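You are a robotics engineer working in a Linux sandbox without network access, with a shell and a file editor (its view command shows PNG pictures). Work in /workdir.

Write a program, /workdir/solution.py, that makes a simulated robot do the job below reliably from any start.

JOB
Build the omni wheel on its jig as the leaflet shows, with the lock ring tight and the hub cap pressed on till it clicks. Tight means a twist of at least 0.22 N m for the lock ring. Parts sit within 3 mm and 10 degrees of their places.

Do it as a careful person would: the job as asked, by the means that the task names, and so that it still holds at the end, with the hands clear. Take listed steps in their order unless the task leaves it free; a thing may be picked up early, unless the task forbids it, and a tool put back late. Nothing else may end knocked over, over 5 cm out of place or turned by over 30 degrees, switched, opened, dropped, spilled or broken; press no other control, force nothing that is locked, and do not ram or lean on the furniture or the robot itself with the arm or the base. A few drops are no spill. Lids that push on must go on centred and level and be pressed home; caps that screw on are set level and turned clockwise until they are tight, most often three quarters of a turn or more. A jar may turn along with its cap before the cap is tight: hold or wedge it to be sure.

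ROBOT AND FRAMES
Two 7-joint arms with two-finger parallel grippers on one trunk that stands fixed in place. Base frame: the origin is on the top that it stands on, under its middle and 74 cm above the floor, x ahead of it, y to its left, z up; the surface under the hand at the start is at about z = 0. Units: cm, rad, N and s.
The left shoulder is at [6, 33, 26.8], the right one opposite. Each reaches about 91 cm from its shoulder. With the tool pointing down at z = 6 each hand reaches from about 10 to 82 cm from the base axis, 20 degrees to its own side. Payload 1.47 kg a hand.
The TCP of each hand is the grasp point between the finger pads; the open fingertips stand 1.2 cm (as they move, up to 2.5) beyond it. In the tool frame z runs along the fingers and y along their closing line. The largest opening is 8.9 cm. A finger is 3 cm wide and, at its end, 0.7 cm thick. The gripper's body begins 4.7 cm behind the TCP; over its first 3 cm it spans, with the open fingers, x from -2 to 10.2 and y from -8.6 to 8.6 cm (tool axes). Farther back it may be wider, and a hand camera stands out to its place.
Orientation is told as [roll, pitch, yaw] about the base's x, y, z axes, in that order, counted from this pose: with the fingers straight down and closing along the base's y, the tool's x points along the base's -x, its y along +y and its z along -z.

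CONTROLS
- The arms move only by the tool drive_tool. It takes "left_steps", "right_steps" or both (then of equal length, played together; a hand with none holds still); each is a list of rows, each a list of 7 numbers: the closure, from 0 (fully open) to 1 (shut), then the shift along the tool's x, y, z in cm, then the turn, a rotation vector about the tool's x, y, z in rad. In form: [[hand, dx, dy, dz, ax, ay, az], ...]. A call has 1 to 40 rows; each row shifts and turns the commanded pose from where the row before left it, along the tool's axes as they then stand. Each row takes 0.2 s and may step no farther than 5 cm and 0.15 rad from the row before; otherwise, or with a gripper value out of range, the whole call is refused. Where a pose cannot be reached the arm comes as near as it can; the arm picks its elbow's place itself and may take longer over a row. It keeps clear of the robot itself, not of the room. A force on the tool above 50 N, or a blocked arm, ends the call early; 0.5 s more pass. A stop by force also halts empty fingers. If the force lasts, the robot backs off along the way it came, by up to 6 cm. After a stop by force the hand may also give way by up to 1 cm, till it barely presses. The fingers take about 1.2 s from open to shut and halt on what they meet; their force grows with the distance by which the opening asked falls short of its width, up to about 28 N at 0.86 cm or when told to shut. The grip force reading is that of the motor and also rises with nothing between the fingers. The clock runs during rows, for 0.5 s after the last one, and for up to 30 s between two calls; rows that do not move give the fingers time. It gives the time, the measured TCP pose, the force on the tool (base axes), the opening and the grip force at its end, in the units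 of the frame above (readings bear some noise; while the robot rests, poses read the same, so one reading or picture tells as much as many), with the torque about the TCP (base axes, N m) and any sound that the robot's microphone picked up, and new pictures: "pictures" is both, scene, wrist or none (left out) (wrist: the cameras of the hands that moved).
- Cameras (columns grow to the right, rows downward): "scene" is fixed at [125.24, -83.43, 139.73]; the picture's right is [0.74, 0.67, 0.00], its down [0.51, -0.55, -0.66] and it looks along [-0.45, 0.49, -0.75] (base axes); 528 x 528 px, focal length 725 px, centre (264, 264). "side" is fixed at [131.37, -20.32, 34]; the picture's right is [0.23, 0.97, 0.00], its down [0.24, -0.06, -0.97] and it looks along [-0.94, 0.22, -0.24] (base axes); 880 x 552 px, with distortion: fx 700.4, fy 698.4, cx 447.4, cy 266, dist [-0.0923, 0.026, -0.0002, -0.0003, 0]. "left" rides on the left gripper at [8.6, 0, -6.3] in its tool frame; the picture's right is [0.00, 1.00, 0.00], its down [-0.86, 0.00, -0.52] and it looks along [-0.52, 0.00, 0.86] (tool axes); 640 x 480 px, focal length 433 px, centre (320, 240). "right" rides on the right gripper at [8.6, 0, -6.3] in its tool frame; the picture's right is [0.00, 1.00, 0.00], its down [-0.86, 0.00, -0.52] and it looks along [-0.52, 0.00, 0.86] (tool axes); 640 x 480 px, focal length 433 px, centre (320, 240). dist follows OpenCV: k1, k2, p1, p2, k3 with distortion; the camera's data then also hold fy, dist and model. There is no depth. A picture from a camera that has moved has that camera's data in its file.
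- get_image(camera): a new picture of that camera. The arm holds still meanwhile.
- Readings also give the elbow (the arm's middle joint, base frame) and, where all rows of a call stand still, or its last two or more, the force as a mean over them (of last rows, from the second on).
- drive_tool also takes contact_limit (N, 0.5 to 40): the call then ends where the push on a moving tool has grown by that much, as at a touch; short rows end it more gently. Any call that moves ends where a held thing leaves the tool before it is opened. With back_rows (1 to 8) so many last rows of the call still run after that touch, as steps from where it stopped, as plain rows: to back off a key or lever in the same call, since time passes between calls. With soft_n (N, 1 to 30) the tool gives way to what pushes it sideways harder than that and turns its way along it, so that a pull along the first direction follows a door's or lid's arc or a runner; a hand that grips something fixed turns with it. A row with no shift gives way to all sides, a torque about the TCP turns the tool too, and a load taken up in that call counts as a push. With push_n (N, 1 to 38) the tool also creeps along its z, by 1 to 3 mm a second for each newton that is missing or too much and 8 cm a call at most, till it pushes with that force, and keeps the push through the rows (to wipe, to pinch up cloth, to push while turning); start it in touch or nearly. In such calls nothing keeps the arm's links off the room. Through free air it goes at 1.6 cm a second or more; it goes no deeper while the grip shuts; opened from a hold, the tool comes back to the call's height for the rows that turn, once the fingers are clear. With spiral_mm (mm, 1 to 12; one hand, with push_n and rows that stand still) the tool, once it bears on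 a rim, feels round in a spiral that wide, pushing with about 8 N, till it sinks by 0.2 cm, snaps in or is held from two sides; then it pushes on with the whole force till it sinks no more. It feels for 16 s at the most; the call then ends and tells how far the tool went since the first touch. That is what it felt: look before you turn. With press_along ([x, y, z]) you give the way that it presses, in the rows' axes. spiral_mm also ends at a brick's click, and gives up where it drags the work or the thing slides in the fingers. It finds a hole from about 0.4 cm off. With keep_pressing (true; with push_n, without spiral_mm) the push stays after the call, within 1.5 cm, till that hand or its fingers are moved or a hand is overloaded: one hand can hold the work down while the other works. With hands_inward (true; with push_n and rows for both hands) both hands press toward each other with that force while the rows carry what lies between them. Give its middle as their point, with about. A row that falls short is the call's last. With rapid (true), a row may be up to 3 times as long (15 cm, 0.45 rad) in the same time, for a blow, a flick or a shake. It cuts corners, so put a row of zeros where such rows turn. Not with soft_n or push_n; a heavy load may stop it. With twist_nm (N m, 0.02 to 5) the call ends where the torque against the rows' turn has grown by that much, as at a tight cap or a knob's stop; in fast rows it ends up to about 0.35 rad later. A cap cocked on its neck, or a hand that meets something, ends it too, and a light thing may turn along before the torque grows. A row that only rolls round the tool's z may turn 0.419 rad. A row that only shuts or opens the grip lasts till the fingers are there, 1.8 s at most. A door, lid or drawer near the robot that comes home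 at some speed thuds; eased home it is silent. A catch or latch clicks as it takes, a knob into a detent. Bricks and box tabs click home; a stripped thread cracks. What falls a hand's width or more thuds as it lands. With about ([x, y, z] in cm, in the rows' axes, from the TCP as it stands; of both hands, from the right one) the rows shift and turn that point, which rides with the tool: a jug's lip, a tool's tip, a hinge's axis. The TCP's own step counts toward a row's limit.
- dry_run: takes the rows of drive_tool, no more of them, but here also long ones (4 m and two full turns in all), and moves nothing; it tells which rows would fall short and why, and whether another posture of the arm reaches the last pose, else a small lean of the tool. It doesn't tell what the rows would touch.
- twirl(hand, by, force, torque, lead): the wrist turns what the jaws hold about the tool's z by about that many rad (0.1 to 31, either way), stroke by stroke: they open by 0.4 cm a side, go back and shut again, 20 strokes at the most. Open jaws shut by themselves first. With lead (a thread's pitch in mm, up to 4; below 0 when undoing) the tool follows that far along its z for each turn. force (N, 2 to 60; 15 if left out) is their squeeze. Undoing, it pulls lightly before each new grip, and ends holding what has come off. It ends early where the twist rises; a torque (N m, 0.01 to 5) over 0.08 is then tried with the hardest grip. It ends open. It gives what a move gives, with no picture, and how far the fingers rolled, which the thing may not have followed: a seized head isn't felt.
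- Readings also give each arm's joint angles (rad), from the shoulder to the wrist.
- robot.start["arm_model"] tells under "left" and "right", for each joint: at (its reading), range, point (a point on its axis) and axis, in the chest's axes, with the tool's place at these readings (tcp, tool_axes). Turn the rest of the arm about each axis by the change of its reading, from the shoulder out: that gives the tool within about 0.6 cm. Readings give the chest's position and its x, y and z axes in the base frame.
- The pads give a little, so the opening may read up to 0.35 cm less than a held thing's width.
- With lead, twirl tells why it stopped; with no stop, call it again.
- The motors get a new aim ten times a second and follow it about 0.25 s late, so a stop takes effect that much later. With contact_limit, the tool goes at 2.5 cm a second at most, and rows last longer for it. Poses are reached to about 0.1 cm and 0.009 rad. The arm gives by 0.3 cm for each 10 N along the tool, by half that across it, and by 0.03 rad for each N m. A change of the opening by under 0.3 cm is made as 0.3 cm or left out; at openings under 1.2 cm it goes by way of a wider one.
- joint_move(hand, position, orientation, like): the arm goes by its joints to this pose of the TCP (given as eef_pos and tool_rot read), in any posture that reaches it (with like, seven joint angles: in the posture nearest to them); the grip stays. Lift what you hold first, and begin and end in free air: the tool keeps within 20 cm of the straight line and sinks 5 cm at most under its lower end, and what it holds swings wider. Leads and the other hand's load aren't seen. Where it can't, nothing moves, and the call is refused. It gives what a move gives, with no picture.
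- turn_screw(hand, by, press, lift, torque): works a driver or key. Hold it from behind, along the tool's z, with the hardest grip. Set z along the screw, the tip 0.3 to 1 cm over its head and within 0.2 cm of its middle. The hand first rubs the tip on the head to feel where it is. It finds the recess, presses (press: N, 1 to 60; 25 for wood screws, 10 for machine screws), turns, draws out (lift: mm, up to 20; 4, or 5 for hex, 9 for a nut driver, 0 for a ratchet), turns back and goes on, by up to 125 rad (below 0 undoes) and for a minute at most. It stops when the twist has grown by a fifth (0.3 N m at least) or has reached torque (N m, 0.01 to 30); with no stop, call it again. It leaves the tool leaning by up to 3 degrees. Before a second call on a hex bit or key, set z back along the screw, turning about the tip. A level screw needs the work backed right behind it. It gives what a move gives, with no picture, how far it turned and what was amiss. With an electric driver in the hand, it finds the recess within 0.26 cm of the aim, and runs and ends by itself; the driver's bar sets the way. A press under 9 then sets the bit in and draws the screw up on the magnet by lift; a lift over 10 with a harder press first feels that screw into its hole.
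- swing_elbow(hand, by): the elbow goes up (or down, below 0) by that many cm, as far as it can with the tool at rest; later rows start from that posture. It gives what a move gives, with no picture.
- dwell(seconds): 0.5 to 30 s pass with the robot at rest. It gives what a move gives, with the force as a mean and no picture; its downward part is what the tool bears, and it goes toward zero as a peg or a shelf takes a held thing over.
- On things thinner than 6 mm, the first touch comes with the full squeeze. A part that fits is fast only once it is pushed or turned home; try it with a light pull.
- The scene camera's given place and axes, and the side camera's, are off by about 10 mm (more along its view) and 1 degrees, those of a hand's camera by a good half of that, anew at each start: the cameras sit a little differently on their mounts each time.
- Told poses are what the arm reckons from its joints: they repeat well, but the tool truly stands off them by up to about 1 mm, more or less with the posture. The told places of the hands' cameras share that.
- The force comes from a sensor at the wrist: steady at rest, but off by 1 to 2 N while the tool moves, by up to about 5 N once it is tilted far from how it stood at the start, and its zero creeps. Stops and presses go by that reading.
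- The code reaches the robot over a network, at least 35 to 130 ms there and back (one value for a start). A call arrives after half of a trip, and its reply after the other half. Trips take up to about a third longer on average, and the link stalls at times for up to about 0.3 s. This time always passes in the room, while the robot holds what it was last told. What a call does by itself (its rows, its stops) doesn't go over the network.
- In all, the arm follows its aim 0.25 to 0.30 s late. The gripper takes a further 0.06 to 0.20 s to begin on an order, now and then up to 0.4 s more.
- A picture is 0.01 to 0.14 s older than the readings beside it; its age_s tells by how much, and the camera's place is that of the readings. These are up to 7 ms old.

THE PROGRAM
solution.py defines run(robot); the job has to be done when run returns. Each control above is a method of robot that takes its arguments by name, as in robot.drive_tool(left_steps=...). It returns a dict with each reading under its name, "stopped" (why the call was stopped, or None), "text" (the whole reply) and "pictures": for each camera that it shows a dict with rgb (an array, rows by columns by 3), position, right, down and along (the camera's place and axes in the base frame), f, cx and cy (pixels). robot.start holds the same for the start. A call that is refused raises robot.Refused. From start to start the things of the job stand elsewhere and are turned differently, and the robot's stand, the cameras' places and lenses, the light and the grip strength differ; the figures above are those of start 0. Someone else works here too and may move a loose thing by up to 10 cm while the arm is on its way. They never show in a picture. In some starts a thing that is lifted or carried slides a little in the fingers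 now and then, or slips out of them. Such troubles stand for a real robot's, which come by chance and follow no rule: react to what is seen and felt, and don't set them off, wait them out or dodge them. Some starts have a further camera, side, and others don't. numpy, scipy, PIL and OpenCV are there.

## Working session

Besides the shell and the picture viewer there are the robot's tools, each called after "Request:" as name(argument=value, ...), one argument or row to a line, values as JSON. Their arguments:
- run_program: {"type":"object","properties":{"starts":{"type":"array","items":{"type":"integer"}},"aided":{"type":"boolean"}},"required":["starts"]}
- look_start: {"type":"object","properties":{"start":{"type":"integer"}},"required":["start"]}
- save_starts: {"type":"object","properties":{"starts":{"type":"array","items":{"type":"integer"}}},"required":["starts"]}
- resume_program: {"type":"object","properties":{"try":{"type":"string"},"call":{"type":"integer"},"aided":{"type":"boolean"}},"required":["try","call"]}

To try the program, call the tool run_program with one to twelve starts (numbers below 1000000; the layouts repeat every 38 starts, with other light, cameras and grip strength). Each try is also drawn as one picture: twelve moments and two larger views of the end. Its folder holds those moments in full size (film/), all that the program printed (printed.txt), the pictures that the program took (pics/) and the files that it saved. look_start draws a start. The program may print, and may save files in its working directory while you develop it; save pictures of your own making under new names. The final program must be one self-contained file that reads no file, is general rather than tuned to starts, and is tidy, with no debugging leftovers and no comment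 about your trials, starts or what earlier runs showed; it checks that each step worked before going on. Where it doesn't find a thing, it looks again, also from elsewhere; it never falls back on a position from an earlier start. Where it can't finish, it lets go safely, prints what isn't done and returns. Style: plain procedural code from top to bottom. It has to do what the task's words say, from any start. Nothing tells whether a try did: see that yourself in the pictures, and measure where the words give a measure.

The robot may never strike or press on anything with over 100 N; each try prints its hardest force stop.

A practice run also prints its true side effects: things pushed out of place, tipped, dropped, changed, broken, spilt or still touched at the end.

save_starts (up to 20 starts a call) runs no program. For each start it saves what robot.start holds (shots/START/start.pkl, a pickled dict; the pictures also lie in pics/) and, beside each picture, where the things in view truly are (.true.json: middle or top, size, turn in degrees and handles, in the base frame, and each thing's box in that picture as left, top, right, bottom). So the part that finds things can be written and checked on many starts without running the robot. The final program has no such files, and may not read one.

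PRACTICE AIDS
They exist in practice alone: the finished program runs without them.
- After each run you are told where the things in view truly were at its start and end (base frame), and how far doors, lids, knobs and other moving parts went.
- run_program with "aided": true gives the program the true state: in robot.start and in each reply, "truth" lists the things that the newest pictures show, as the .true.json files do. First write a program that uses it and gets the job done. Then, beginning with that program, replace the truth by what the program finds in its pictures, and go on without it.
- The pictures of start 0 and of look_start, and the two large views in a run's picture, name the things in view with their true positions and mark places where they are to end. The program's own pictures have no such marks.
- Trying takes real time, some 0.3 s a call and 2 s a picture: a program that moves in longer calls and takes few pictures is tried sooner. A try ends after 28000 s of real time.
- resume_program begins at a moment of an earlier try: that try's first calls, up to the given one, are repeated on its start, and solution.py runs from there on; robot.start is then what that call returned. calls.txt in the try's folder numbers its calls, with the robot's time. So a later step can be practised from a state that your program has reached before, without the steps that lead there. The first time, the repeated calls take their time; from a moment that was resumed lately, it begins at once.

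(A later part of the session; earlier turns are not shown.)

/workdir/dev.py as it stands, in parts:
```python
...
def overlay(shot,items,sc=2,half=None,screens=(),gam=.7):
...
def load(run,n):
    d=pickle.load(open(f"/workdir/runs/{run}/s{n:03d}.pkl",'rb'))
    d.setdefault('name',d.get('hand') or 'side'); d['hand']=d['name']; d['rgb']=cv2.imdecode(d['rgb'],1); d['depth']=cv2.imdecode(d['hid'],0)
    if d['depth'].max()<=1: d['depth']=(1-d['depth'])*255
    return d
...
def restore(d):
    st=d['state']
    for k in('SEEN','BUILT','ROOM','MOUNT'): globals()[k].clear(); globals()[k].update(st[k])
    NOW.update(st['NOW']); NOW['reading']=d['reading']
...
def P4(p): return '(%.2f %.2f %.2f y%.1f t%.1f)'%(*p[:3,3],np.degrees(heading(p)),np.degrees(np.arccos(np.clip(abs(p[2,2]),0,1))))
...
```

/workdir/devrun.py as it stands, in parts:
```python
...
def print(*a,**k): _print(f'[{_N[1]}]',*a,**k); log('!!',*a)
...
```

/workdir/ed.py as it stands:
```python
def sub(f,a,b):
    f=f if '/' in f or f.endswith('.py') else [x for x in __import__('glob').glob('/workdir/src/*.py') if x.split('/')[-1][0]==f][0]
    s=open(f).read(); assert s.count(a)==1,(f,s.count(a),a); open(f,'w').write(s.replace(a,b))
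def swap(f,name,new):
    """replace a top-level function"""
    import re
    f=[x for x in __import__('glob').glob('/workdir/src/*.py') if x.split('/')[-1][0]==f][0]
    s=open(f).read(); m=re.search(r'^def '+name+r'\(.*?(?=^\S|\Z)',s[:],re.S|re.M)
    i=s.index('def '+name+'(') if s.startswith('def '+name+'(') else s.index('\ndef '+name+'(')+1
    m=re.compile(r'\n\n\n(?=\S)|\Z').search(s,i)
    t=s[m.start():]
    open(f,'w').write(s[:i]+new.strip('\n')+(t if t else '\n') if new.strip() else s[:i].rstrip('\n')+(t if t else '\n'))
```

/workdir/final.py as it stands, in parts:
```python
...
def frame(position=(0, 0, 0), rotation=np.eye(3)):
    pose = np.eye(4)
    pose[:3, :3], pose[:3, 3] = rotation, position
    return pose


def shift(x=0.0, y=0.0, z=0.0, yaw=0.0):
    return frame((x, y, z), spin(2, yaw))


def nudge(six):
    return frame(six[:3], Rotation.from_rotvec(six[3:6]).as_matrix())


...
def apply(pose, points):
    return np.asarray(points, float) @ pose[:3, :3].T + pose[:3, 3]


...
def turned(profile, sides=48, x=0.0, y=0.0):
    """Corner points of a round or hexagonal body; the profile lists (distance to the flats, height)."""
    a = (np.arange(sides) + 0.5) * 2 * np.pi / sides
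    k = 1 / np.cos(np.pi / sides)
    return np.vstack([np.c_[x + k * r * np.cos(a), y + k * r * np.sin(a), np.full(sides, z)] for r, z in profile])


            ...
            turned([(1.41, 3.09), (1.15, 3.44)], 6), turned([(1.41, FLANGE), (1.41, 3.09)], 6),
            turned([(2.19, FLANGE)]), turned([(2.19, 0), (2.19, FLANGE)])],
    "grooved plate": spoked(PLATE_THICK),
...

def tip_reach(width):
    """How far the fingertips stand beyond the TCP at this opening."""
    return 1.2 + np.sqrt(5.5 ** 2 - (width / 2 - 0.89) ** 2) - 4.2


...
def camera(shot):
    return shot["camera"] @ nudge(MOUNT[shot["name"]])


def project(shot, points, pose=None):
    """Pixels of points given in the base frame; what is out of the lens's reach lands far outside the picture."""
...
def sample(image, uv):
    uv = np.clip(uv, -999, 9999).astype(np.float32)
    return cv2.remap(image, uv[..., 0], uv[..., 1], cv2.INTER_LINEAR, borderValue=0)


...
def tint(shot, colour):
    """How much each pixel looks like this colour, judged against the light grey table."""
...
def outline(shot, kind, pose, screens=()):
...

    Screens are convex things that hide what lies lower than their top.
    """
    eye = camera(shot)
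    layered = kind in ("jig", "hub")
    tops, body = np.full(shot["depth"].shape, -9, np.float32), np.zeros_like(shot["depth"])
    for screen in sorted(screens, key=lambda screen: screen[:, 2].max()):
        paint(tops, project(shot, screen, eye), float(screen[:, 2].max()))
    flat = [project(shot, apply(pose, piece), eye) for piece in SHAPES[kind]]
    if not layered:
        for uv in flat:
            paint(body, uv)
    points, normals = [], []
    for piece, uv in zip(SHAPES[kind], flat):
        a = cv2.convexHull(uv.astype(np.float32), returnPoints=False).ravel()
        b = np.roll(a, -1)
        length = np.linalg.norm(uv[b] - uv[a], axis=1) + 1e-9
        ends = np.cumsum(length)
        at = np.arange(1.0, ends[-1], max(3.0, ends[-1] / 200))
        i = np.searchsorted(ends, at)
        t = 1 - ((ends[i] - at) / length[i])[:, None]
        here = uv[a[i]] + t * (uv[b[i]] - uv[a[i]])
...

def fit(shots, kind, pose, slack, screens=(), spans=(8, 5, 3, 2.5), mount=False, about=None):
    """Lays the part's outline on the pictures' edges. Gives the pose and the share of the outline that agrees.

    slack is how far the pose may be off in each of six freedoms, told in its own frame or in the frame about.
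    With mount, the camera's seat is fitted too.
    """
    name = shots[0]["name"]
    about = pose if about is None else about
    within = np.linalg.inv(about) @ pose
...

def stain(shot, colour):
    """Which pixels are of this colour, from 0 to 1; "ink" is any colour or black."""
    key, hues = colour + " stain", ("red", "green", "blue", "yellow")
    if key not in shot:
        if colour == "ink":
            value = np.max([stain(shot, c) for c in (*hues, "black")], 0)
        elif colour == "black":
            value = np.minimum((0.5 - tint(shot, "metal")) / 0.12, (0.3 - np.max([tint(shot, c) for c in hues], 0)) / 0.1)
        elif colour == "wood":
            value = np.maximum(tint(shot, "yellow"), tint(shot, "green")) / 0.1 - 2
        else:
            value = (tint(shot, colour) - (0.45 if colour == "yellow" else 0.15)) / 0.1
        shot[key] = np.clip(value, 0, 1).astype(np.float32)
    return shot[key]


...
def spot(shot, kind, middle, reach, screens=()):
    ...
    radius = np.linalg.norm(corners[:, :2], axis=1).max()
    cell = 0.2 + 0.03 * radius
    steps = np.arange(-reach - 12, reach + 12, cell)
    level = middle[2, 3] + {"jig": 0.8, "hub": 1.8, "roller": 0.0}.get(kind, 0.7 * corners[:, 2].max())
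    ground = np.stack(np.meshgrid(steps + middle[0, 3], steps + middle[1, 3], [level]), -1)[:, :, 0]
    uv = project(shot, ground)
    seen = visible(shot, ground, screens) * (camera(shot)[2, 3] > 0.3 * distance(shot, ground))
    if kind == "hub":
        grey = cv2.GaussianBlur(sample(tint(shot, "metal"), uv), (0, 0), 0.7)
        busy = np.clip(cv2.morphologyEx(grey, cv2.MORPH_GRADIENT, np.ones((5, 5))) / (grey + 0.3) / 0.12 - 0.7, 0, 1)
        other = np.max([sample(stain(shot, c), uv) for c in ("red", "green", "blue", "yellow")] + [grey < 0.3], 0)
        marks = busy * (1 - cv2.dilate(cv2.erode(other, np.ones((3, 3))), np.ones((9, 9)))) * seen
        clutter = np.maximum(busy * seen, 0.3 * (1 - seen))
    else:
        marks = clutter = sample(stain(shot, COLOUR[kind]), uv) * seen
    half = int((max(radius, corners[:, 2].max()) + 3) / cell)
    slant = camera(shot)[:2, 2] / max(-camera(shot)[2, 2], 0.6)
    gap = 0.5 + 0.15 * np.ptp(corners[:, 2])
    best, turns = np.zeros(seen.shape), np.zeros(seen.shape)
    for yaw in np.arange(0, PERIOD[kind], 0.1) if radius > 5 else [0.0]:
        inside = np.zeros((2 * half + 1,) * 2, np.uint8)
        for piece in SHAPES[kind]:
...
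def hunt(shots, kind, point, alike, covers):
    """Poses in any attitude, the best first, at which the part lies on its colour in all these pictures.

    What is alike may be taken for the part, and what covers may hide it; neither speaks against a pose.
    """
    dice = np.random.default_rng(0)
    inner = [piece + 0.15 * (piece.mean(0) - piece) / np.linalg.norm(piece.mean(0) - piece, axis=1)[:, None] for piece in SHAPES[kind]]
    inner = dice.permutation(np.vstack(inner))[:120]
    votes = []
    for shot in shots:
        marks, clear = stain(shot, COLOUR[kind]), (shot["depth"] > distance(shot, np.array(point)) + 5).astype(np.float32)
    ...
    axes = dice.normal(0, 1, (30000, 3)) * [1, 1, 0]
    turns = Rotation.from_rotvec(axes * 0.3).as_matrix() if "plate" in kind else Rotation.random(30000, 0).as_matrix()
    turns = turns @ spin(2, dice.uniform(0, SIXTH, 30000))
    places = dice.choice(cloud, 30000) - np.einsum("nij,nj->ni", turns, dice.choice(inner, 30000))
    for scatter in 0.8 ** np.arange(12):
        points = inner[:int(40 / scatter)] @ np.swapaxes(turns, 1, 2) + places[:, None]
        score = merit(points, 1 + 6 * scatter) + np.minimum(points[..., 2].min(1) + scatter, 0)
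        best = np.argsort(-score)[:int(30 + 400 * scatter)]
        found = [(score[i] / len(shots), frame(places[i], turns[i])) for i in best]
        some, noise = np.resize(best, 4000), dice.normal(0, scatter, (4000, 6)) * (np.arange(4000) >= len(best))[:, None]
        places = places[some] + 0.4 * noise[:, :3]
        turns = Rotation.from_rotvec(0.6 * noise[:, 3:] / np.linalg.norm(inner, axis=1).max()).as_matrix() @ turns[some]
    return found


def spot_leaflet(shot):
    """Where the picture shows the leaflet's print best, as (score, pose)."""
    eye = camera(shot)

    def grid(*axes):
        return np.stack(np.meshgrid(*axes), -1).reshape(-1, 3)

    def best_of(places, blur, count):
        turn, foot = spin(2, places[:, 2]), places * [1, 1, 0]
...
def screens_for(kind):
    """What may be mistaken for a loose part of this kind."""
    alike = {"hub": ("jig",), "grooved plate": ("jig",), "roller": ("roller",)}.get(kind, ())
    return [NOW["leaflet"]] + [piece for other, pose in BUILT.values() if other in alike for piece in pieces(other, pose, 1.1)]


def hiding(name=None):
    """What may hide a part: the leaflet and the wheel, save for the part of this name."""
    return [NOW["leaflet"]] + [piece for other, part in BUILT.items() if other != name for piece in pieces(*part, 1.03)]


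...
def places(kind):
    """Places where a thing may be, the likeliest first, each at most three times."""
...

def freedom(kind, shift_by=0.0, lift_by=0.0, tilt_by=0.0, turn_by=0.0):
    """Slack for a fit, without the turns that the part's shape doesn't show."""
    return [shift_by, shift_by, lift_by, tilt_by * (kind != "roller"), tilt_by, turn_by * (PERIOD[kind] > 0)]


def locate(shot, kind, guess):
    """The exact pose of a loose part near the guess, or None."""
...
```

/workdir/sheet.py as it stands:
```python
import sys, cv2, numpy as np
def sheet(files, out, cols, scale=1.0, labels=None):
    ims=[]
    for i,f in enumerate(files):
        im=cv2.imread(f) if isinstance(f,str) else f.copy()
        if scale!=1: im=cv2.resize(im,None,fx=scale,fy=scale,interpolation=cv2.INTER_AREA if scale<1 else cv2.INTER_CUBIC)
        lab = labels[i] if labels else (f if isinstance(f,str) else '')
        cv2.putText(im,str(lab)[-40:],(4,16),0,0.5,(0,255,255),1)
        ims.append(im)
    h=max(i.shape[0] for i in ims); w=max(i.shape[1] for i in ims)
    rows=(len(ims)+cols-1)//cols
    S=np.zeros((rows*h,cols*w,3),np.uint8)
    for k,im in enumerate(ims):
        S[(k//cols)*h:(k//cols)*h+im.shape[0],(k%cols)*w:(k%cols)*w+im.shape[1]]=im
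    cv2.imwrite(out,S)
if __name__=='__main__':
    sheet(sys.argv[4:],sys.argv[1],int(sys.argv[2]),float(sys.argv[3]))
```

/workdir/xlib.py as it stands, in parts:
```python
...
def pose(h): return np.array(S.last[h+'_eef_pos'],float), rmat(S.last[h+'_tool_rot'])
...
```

View /tmp/a.png

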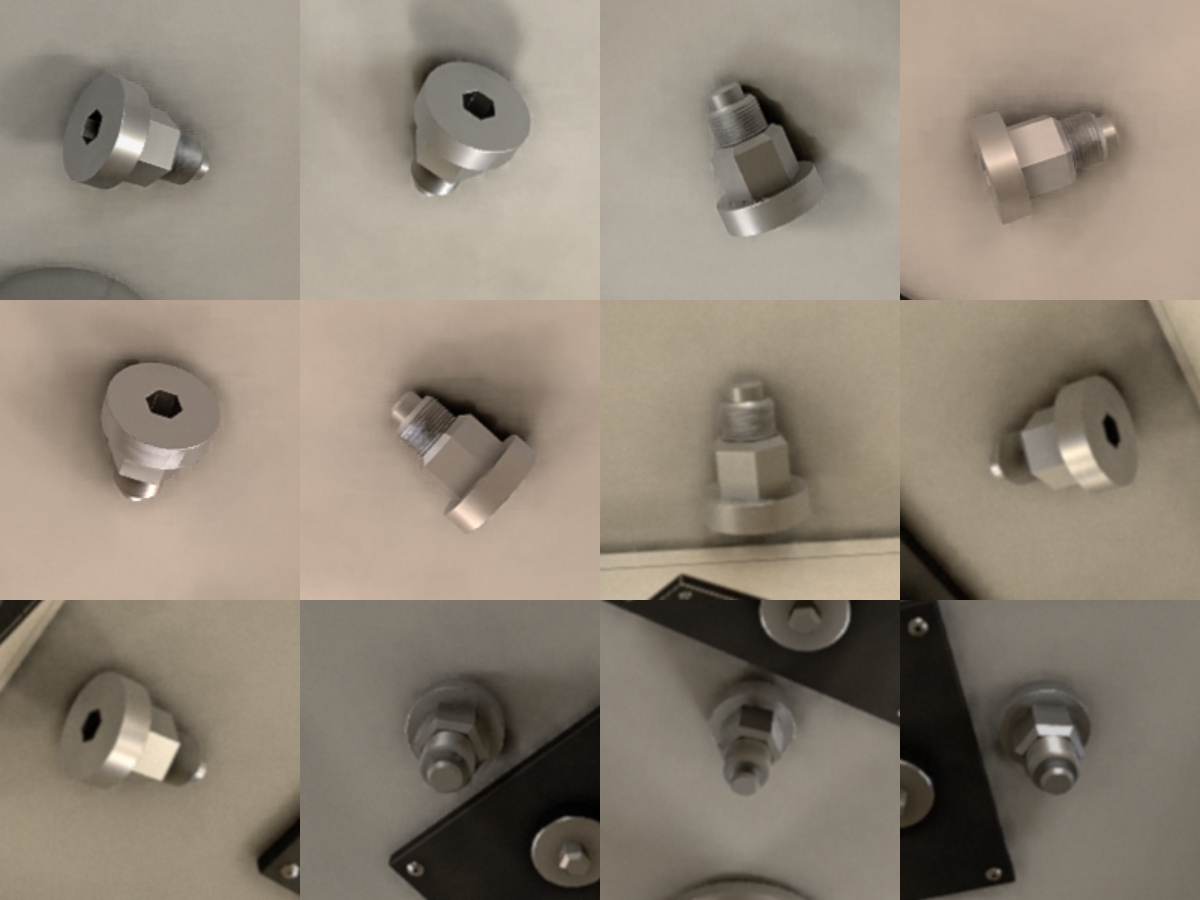

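```bash
cd /workdir; cat > /tmp/e1.py <<'E'
from ed import *
sub('b','turned([(2.19, FLANGE)]), turned([(2.19, 0), (2.19, FLANGE)])],','turned([(2.19, FLANGE)]), turned([(2.19, 0), (2.19, FLANGE)]), turned([(2.19, 0)])],')
sub('c','''    flat = [project(shot, apply(pose, piece), eye) for piece in SHAPES[kind]]
''','''    nearest_first = SHAPES[kind][::1 if (eye[:3, 3] - pose[:3, 3]) @ pose[:3, 2] > 0 else -1]
    flat = [project(shot, apply(pose, piece), eye) for piece in nearest_first]
''')
sub('c','for piece, uv in zip(SHAPES[kind], flat):','for piece, uv in zip(nearest_first, flat):')
sub('c','''        elif colour == "wood":
''','''        elif colour == "metal":
            value = glitter(tint(shot, "metal"), stain(shot, "ink"), 3)
        elif colour == "wood":
''')
sub('c','''def stain(shot, colour):''','''def glitter(grey, ink, scale):
    """Bare metal has the table's grey, and shows only by how the light changes over it."""
    grey = cv2.GaussianBlur(grey, (0, 0), 0.7 * scale)
    change = cv2.morphologyEx(grey, cv2.MORPH_GRADIENT, np.ones((5 * scale, 5 * scale))) / (grey + 0.3)
    near_ink = cv2.dilate(cv2.erode(ink, np.ones((3 * scale, 3 * scale))), np.ones((9 * scale, 9 * scale)))
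    return np.clip(change / 0.12 - 0.7, 0, 1) * (1 - near_ink)


def stain(shot, colour):''')
sub('c','''        grey = cv2.GaussianBlur(sample(tint(shot, "metal"), uv), (0, 0), 0.7)
        busy = np.clip(cv2.morphologyEx(grey, cv2.MORPH_GRADIENT, np.ones((5, 5))) / (grey + 0.3) / 0.12 - 0.7, 0, 1)
        other = np.max([sample(stain(shot, c), uv) for c in ("red", "green", "blue", "yellow")] + [grey < 0.3], 0)
        marks = busy * (1 - cv2.dilate(cv2.erode(other, np.ones((3, 3))), np.ones((9, 9)))) * seen
        clutter = np.maximum(busy * seen, 0.3 * (1 - seen))
''','''        grey = sample(tint(shot, "metal"), uv)
        ink = np.max([sample(stain(shot, c), uv) for c in ("red", "green", "blue", "yellow")] + [grey < 0.3], 0)
        marks = glitter(grey, ink, 1) * seen
        clutter = np.maximum(glitter(grey, 0 * ink, 1) * seen, 0.3 * (1 - seen))
''')
E
PYTHONPATH=. python3 /tmp/e1.py; cat > /tmp/a3.py <<'E'
exec(open('/workdir/dev.py').read())
import time
ims=[]
for run,ns in (('022_start13',[17,18,19]),('022_start24',[14,15,16]),('022_start30',[17,18,19]),('022_start14',[19,20,21]),('020_start27',[14,15,16]),('022_start8',[18,19,20])):
    S=[load(run,n) for n in ns]; restore(S[-1])
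    t=[x for x in S[-1]['reading']['truth'] if x['name']=='wheel hub'][0]
    pt=np.array(t['centre'])+[3,-4,0]
    t0=time.time(); F=hunt(S,'hub',pt,screens_for('hub'),hiding())
    print(run,t['centre'],t['tilt'],[( '%.2f'%s,apply(p,(0,0,2.8)).round(1),P4(p)) for s,p in F[:1]],time.time()-t0)
    for s in S[:2]:
        im=overlay(s,[('hub',F[0][1])],1); im[...,2]=np.maximum(im[...,2],(stain(s,'metal')*255).astype(np.uint8))
        ims.append(cv2.resize(im,None,fx=.6,fy=.6))
sheet(ims,'/tmp/a.png',4)
E
python3 /tmp/a3.py
```

```text
022_start13 [4.5, -12.9, 1.6] 108 [('0.79', array([  5.3, -13.3,   1.6]), '(7.60 -12.34 2.97 y-64.7 t61.4)')] 1.303436040878296
022_start24 [23.0, -16.1, 1.6] 108 [('0.79', array([ 22.9, -16.2,   1.8]), '(25.36 -15.26 2.77 y-80.8 t69.6)')] 1.321998119354248
022_start30 [54.4, 0.3, 1.6] 108 [('0.85', array([54.9,  0.7,  1.4]), '(57.14 -0.69 2.36 y78.0 t69.4)')] 1.280062198638916
022_start14 [23.7, -25.8, 2.8] 0 [('0.81', array([ 23.3, -25.8,   2.8]), '(23.12 -25.80 0.03 y175.8 t3.2)')] 1.1366794109344482
020_start27 [24.5, -8.8, 1.6] 108 [('0.53', array([ 10.9, -28.9,   1.4]), '(12.63 -30.93 2.32 y53.4 t70.5)')] 1.282550573348999
022_start8 [63.7, 18.8, 2.8] 0 [('0.86', array([63.9, 18.2,  3.1]), '(64.37 17.85 0.33 y-83.4 t11.9)')] 1.1669373512268066
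```

View /tmp/a.png

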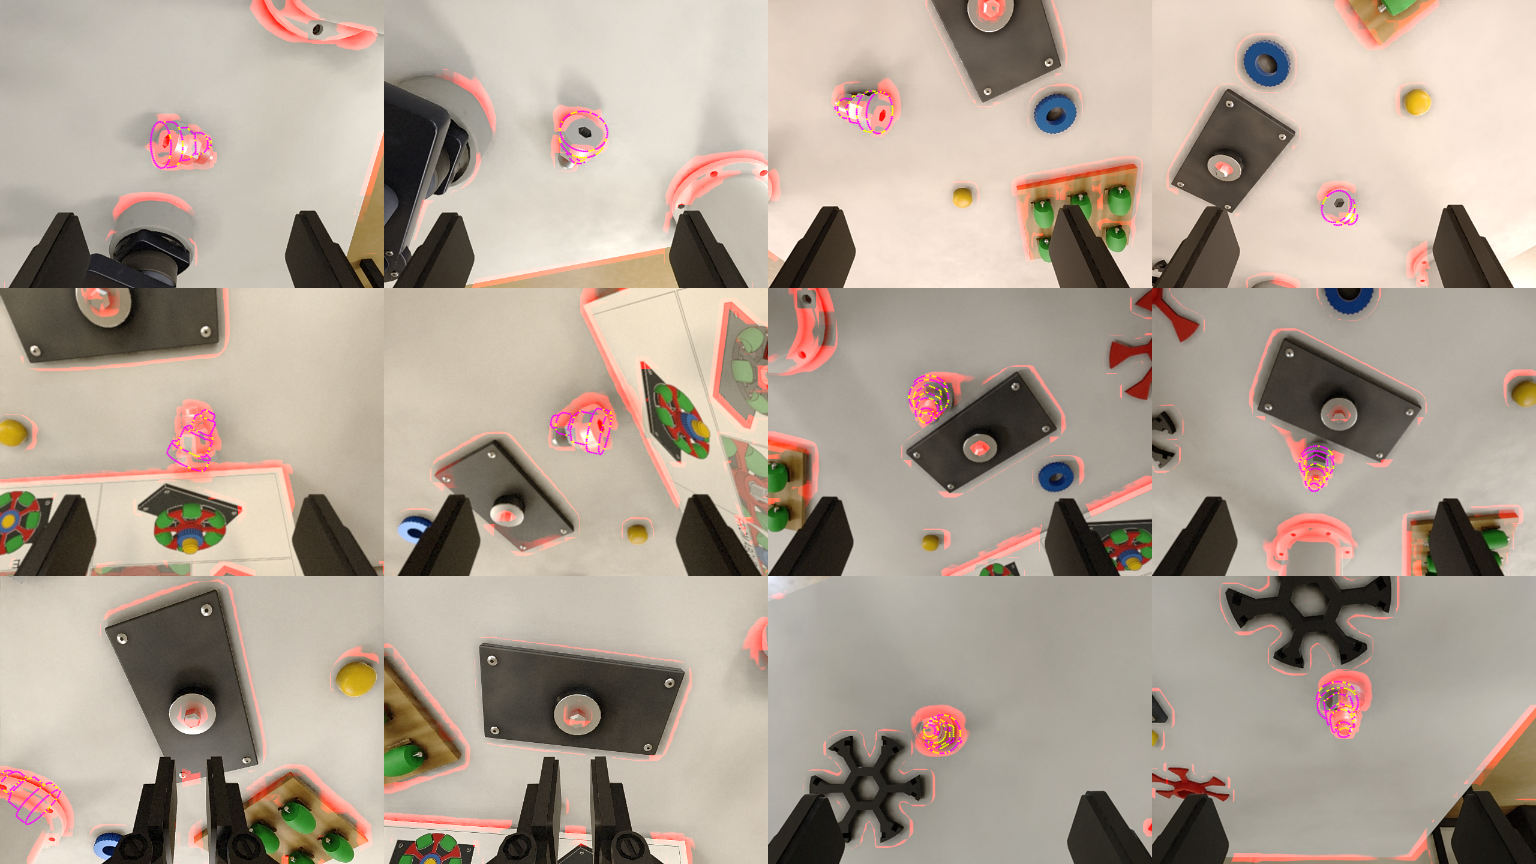

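```bash
cd /workdir; nproc; cat > /tmp/e2.py <<'E'
from ed import *
sub('c','''    """Poses in any attitude, the best first, at which the part lies on its colour in all these pictures.
''','''    """The pose near the point, in any attitude, at which the part lies best on its colour in all pictures: (score, pose).
''')
sub('c','''        found = [(score[i] / len(shots), frame(places[i], turns[i])) for i in best]
''','''        found = (score[best[0]] / len(shots), frame(places[best[0]], turns[best[0]]))
''')
sub('c','''def spot_leaflet(shot):''','''def polish(shots, kind, pose, screens):
    """Fits a rough pose in all freedoms, again and again from new attitudes. Gives the best pose and its share."""
    dice, middle = np.random.default_rng(0), shift(*middle_of(kind))
    best = (pose, 0.0)
    for scatter in np.r_[0.0, np.repeat({"hub": (0.5, 0.3, 0.15), "hub cap": (2.0, 2.0, 0.5)}.get(kind, (0.1,)), 10)]:
        about = best[0] @ middle @ nudge(dice.normal(0, 1, 6) * np.repeat([0.2, scatter], 3))
        found = fit(shots, kind, about @ np.linalg.inv(middle), freedom(kind, 0.7, 0.7, 0.3, 0.3), screens, (12, 8, 5, 3, 2.5),
                    about=about)
        best = max(best, found, key=lambda item: item[1])
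    return best


def spot_leaflet(shot):''')
swap('f','freedom','')
sub('c','''def fit(shots, kind''','''def freedom(kind, shift_by=0.0, lift_by=0.0, tilt_by=0.0, turn_by=0.0):
    """Slack for a fit, without the turns that the part's shape doesn't show."""
    return [shift_by, shift_by, lift_by, tilt_by * (kind != "roller"), tilt_by, turn_by * (PERIOD[kind] > 0)]


def fit(shots, kind''')
sub('b','''def tip_reach(width):''','''def corners_of(kind):
    return np.vstack(SHAPES[kind])


def middle_of(kind):
    return (corners_of(kind).min(0) + corners_of(kind).max(0)) / 2


def tip_reach(width):''')
E
PYTHONPATH=. python3 /tmp/e2.py; cat > /tmp/a4.py <<'E'
import os; os.environ['OMP_NUM_THREADS']='1'
exec(open('/workdir/dev.py').read())
cv2.setNumThreads(1)
import time,re,sys
from multiprocessing import Pool
cases=[('019_start15','grooved plate',[24,25,26]),('020_start21','grooved plate',[23,24,25]),('020_start22','cover plate',[89,90,91])]
for f in sorted(glob.glob('runs/02[12]*/log.txt')):
    for l in open(f):
        m=re.search(r'DROP (.*) aim .*? (\[\d+, \d+(, \d+)?\])',l) or re.search(r'fit judge (grooved plate) (\[.*?\]).*tilt',l)
        if m: cases.append((f.split('/')[1],m[1],eval(m[2])))
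cases=[c for c in cases if len(sys.argv)<2 or c[1] in sys.argv[1:]]
def one(c):
    run,kind,ns=c
    S=[load(run,n) for n in ns]; restore(S[-1])
    pt=apply(camera(S[0]),(0,0,28)); pt[2]=2
    T=[x for x in S[-1]['reading']['truth'] if x['name']=={'hub':'wheel hub'}.get(kind,kind)]
    t=time.time(); sc,r=hunt(S,kind,pt,screens_for(kind),hiding())
    p,sh=polish(S,kind,r,hiding()); t=time.time()-t
    mid=apply(p,middle_of(kind))
    return '%s %s %s %.1fs %.2f tilt %.0f share %.2f'%(run,kind,ns,t,sc,np.degrees(np.arccos(p[2,2])),sh)+' '+str(T and ((mid-T[0]['centre']).round(1),T[0]['tilt'],'off %.0f'%np.hypot(*(pt[:2]-T[0]['centre'][:2])))), overlay(S[0],[(kind,p)],1,100)
with Pool(4) as P: R=P.map(one,cases,1)
for r in R: print(r[0])
sheet([r[1] for r in R],'/tmp/a.png',8)
E
time python3 /tmp/a4.py
```

```text
2
019_start15 grooved plate [24, 25, 26] 4.7s 0.25 tilt 18 share 0.58 (array([ 0. , -0. , -0.1]), 18, 'off 4')
020_start21 grooved plate [23, 24, 25] 4.4s 0.56 tilt 17 share 0.76 (array([ 0. ,  0. , -0.1]), 17, 'off 7')
020_start22 cover plate [89, 90, 91] 5.2s 0.67 tilt 26 share 0.85 (array([ 0.1,  0.1, -0.1]), 27, 'off 11')
021_start0 grooved plate [22, 23, 24] 4.4s 0.51 tilt 7 share 0.67 (array([-0.1, -0.1, -0.1]), 7, 'off 18')
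021_start2 grooved plate [24, 25, 26] 4.4s 0.59 tilt 8 share 0.62 (array([-0. , -0.1, -0.1]), 8, 'off 6')
021_start2 grooved plate [27, 28, 29] 4.6s 0.57 tilt 8 share 0.60 (array([-0.1, -0.1, -0.1]), 8, 'off 2')
021_start3 grooved plate [26, 27, 28] 4.6s 0.37 tilt 69 share 0.66 (array([ 0. ,  0. , -0.1]), 69, 'off 5')
021_start34 cover plate [78, 79, 80] 4.8s 0.92 tilt 6 share 0.94 (array([ 0.1, -0. , -0. ]), 6, 'off 5')
021_start34 cover plate [81, 82, 83] 5.0s 0.95 tilt 6 share 0.92 (array([ 0., -0., -0.]), 6, 'off 0')
021_start36 hub cap [100, 101, 102] 5.4s 0.98 tilt 6 share 0.82 (array([ 0.1, -0.1, -0. ]), 12, 'off 1')
021_start37 grooved plate [22, 23, 24] 4.5s 0.67 tilt 5 share 0.56 (array([ 0.1, -0. , -0.2]), 6, 'off 5')
021_start5 grooved plate [22, 23, 24] 3.9s 0.66 tilt 7 share 0.68 (array([ 0.1,  0.1, -0.1]), 7, 'off 3')
021_start6 cover plate [82, 83, 84] 4.9s 0.94 tilt 9 share 0.87 (array([-0. ,  0.1, -0.1]), 9, 'off 1')
022_start11 hub cap [35, 36, 37] 2.7s 0.00 tilt 70 share 0.00 (array([-44.2, -49.1,  82.9]), 90, 'off 48')
022_start13 hub [14, 15, 16] 5.3s 0.59 tilt 133 share 0.38 (array([46.1, -9.2, -1.9]), 108, 'off 31')
022_start13 hub [17, 18, 19] 5.2s 0.79 tilt 108 share 0.89 (array([ 0.1, -0. , -0.1]), 108, 'off 0')
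022_start13 lock ring [24, 25, 26] 2.8s 0.92 tilt 160 share 0.89 (array([ 0. , -0. , -0.2]), 20, 'off 5')
022_start13 lock ring [27, 28, 29] 3.2s 0.95 tilt 20 share 0.92 (array([ 0. , -0.1, -0.2]), 20, 'off 0')
022_start13 hub cap [33, 34, 35] 3.7s 0.87 tilt 88 share 0.91 (array([-0. , -0. , -0.1]), 90, 'off 6')
022_start13 hub cap [36, 37, 38] 3.5s 0.87 tilt 91 share 0.96 (array([-0. , -0. , -0.1]), 90, 'off 0')
022_start14 hub [19, 20, 21] 5.2s 0.81 tilt 0 share 0.74 (array([ 0. ,  0. , -0.1]), 0, 'off 4')
022_start14 lock ring [25, 26, 27] 2.8s 0.88 tilt 178 share 0.94 (array([-0.1,  0. , -0.2]), 180, 'off 13')
022_start14 lock ring [28, 29] 2.1s 0.88 tilt 3 share 0.89 (array([-0. ,  0.1, -0.2]), 180, 'off 1')
022_start14 hub cap [33, 34, 35] 4.1s 0.78 tilt 176 share 0.96 (array([ 0.1, -0. , -0.2]), 180, 'off 4')
022_start16 lock ring [33, 34, 35] 2.9s 0.79 tilt 179 share 1.00 (array([-0. ,  0. , -0.1]), 180, 'off 13')
022_start16 lock ring [36, 37, 38] 3.0s 0.93 tilt 1 share 0.97 (array([ 0. , -0. , -0.1]), 180, 'off 1')
022_start24 hub [14, 15, 16] 5.3s 0.79 tilt 108 share 0.84 (array([-0.1,  0.1, -0. ]), 108, 'off 11')
022_start24 hub [17, 18, 19] 5.5s 0.79 tilt 108 share 0.85 (array([-0. ,  0.1, -0. ]), 108, 'off 1')
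022_start24 lock ring [23, 24, 25] 2.9s 0.91 tilt 180 share 0.96 (array([-0. ,  0. , -0.1]), 180, 'off 10')
022_start24 lock ring [26, 27, 28] 2.8s 0.94 tilt 1 share 0.99 (array([ 0. ,  0. , -0.1]), 180, 'off 1')
022_start24 hub cap [32, 33, 34] 3.8s 0.78 tilt 9 share 0.94 (array([-0.1,  0. ,  0.3]), 180, 'off 7')
022_start24 hub cap [35, 36, 37] 3.9s 0.82 tilt 6 share 0.91 (array([-0. ,  0. ,  0.3]), 180, 'off 0')
022_start30 hub [14, 15, 16] 5.1s 0.87 tilt 168 share 0.35 (array([ 0.6,  0. , -0.4]), 108, 'off 10')
022_start30 hub [17, 18, 19] 5.4s 0.85 tilt 108 share 0.81 (array([ 0.1,  0. , -0.1]), 108, 'off 1')
022_start30 lock ring [23, 24, 25] 2.7s 0.78 tilt 90 share 0.88 (array([ 0. , -0.1, -0.1]), 90, 'off 10')
022_start30 lock ring [26, 27, 28] 2.7s 0.87 tilt 91 share 0.96 (array([ 0. , -0.1, -0.1]), 90, 'off 1')
022_start30 hub cap [32, 33, 34] 3.5s 0.23 tilt 137 share 0.69 (array([0.3, 5.3, 9.4]), 0, 'off 21')
022_start30 hub cap [36, 37, 38] 3.9s 0.89 tilt 1 share 0.99 (array([-0.1,  0.1, -0.2]), 0, 'off 1')
022_start7 lock ring [23, 24, 25] 2.8s 0.89 tilt 1 share 0.99 (array([-0.1, -0. , -0.1]), 180, 'off 8')
022_start7 lock ring [26, 27, 28] 2.8s 0.92 tilt 179 share 1.00 (array([-0. , -0. , -0.2]), 180, 'off 1')
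022_start7 hub cap [32, 33, 34] 3.9s 0.82 tilt 172 share 0.96 (array([-0.1, -0.1, -0.1]), 180, 'off 6')
022_start7 hub cap [35, 36, 37] 3.6s 0.84 tilt 176 share 0.93 (array([-0.1, -0.1, -0.1]), 180, 'off 1')
022_start8 hub [18, 19, 20] 5.2s 0.86 tilt 0 share 0.81 (array([-0. , -0.1, -0.1]), 0, 'off 3')
022_start8 lock ring [31, 32, 33] 2.7s 0.86 tilt 149 share 0.64 (array([-0. ,  0.3,  0.3]), 14, 'off 10')
022_start8 lock ring [34, 35, 36] 2.7s 0.87 tilt 13 share 0.91 (array([-0. ,  0.1, -0.1]), 14, 'off 1')
022_start8 hub cap [40, 41, 42] 2.9s 0.78 tilt 171 share 0.94 (array([ 0.1,  0.1, -0.1]), 180, 'off 9')
022_start8 hub cap [43, 44, 45] 3.0s 0.78 tilt 175 share 0.99 (array([ 0. ,  0.1, -0.1]), 180, 'off 1')
real	0m47.869s
user	1m29.055s
sys	0m4.650s
```

```bash
cd /workdir; cat > /tmp/a5.py <<'E'
exec(open('/workdir/dev.py').read())
ims=[]
for run,ns in (('022_start24',[35,36,37]),('022_start7',[35,36,37]),('022_start30',[36,37,38]),('022_start13',[36,37,38]),('022_start24',[26,27,28]),('022_start13',[27,28,29])):
    kind='hub cap' if ns[0]>30 else 'lock ring'
    for n in ns:
        s=load(run,n); restore(s)
        t=[x for x in load(run,ns[-1])['reading']['truth'] if x['name']==kind][0]
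        u,v=project(s,np.array([t['centre']]))[0]
        ims.append(cv2.resize(cv2.getRectSubPix(s['rgb'][:,:,::-1].copy(),(100,100),(float(u),float(v))),None,fx=2.4,fy=2.4,interpolation=cv2.INTER_CUBIC))
sheet(ims,'/tmp/a.png',6)
E
python3 /tmp/a5.py
```

```text
(no output)
```

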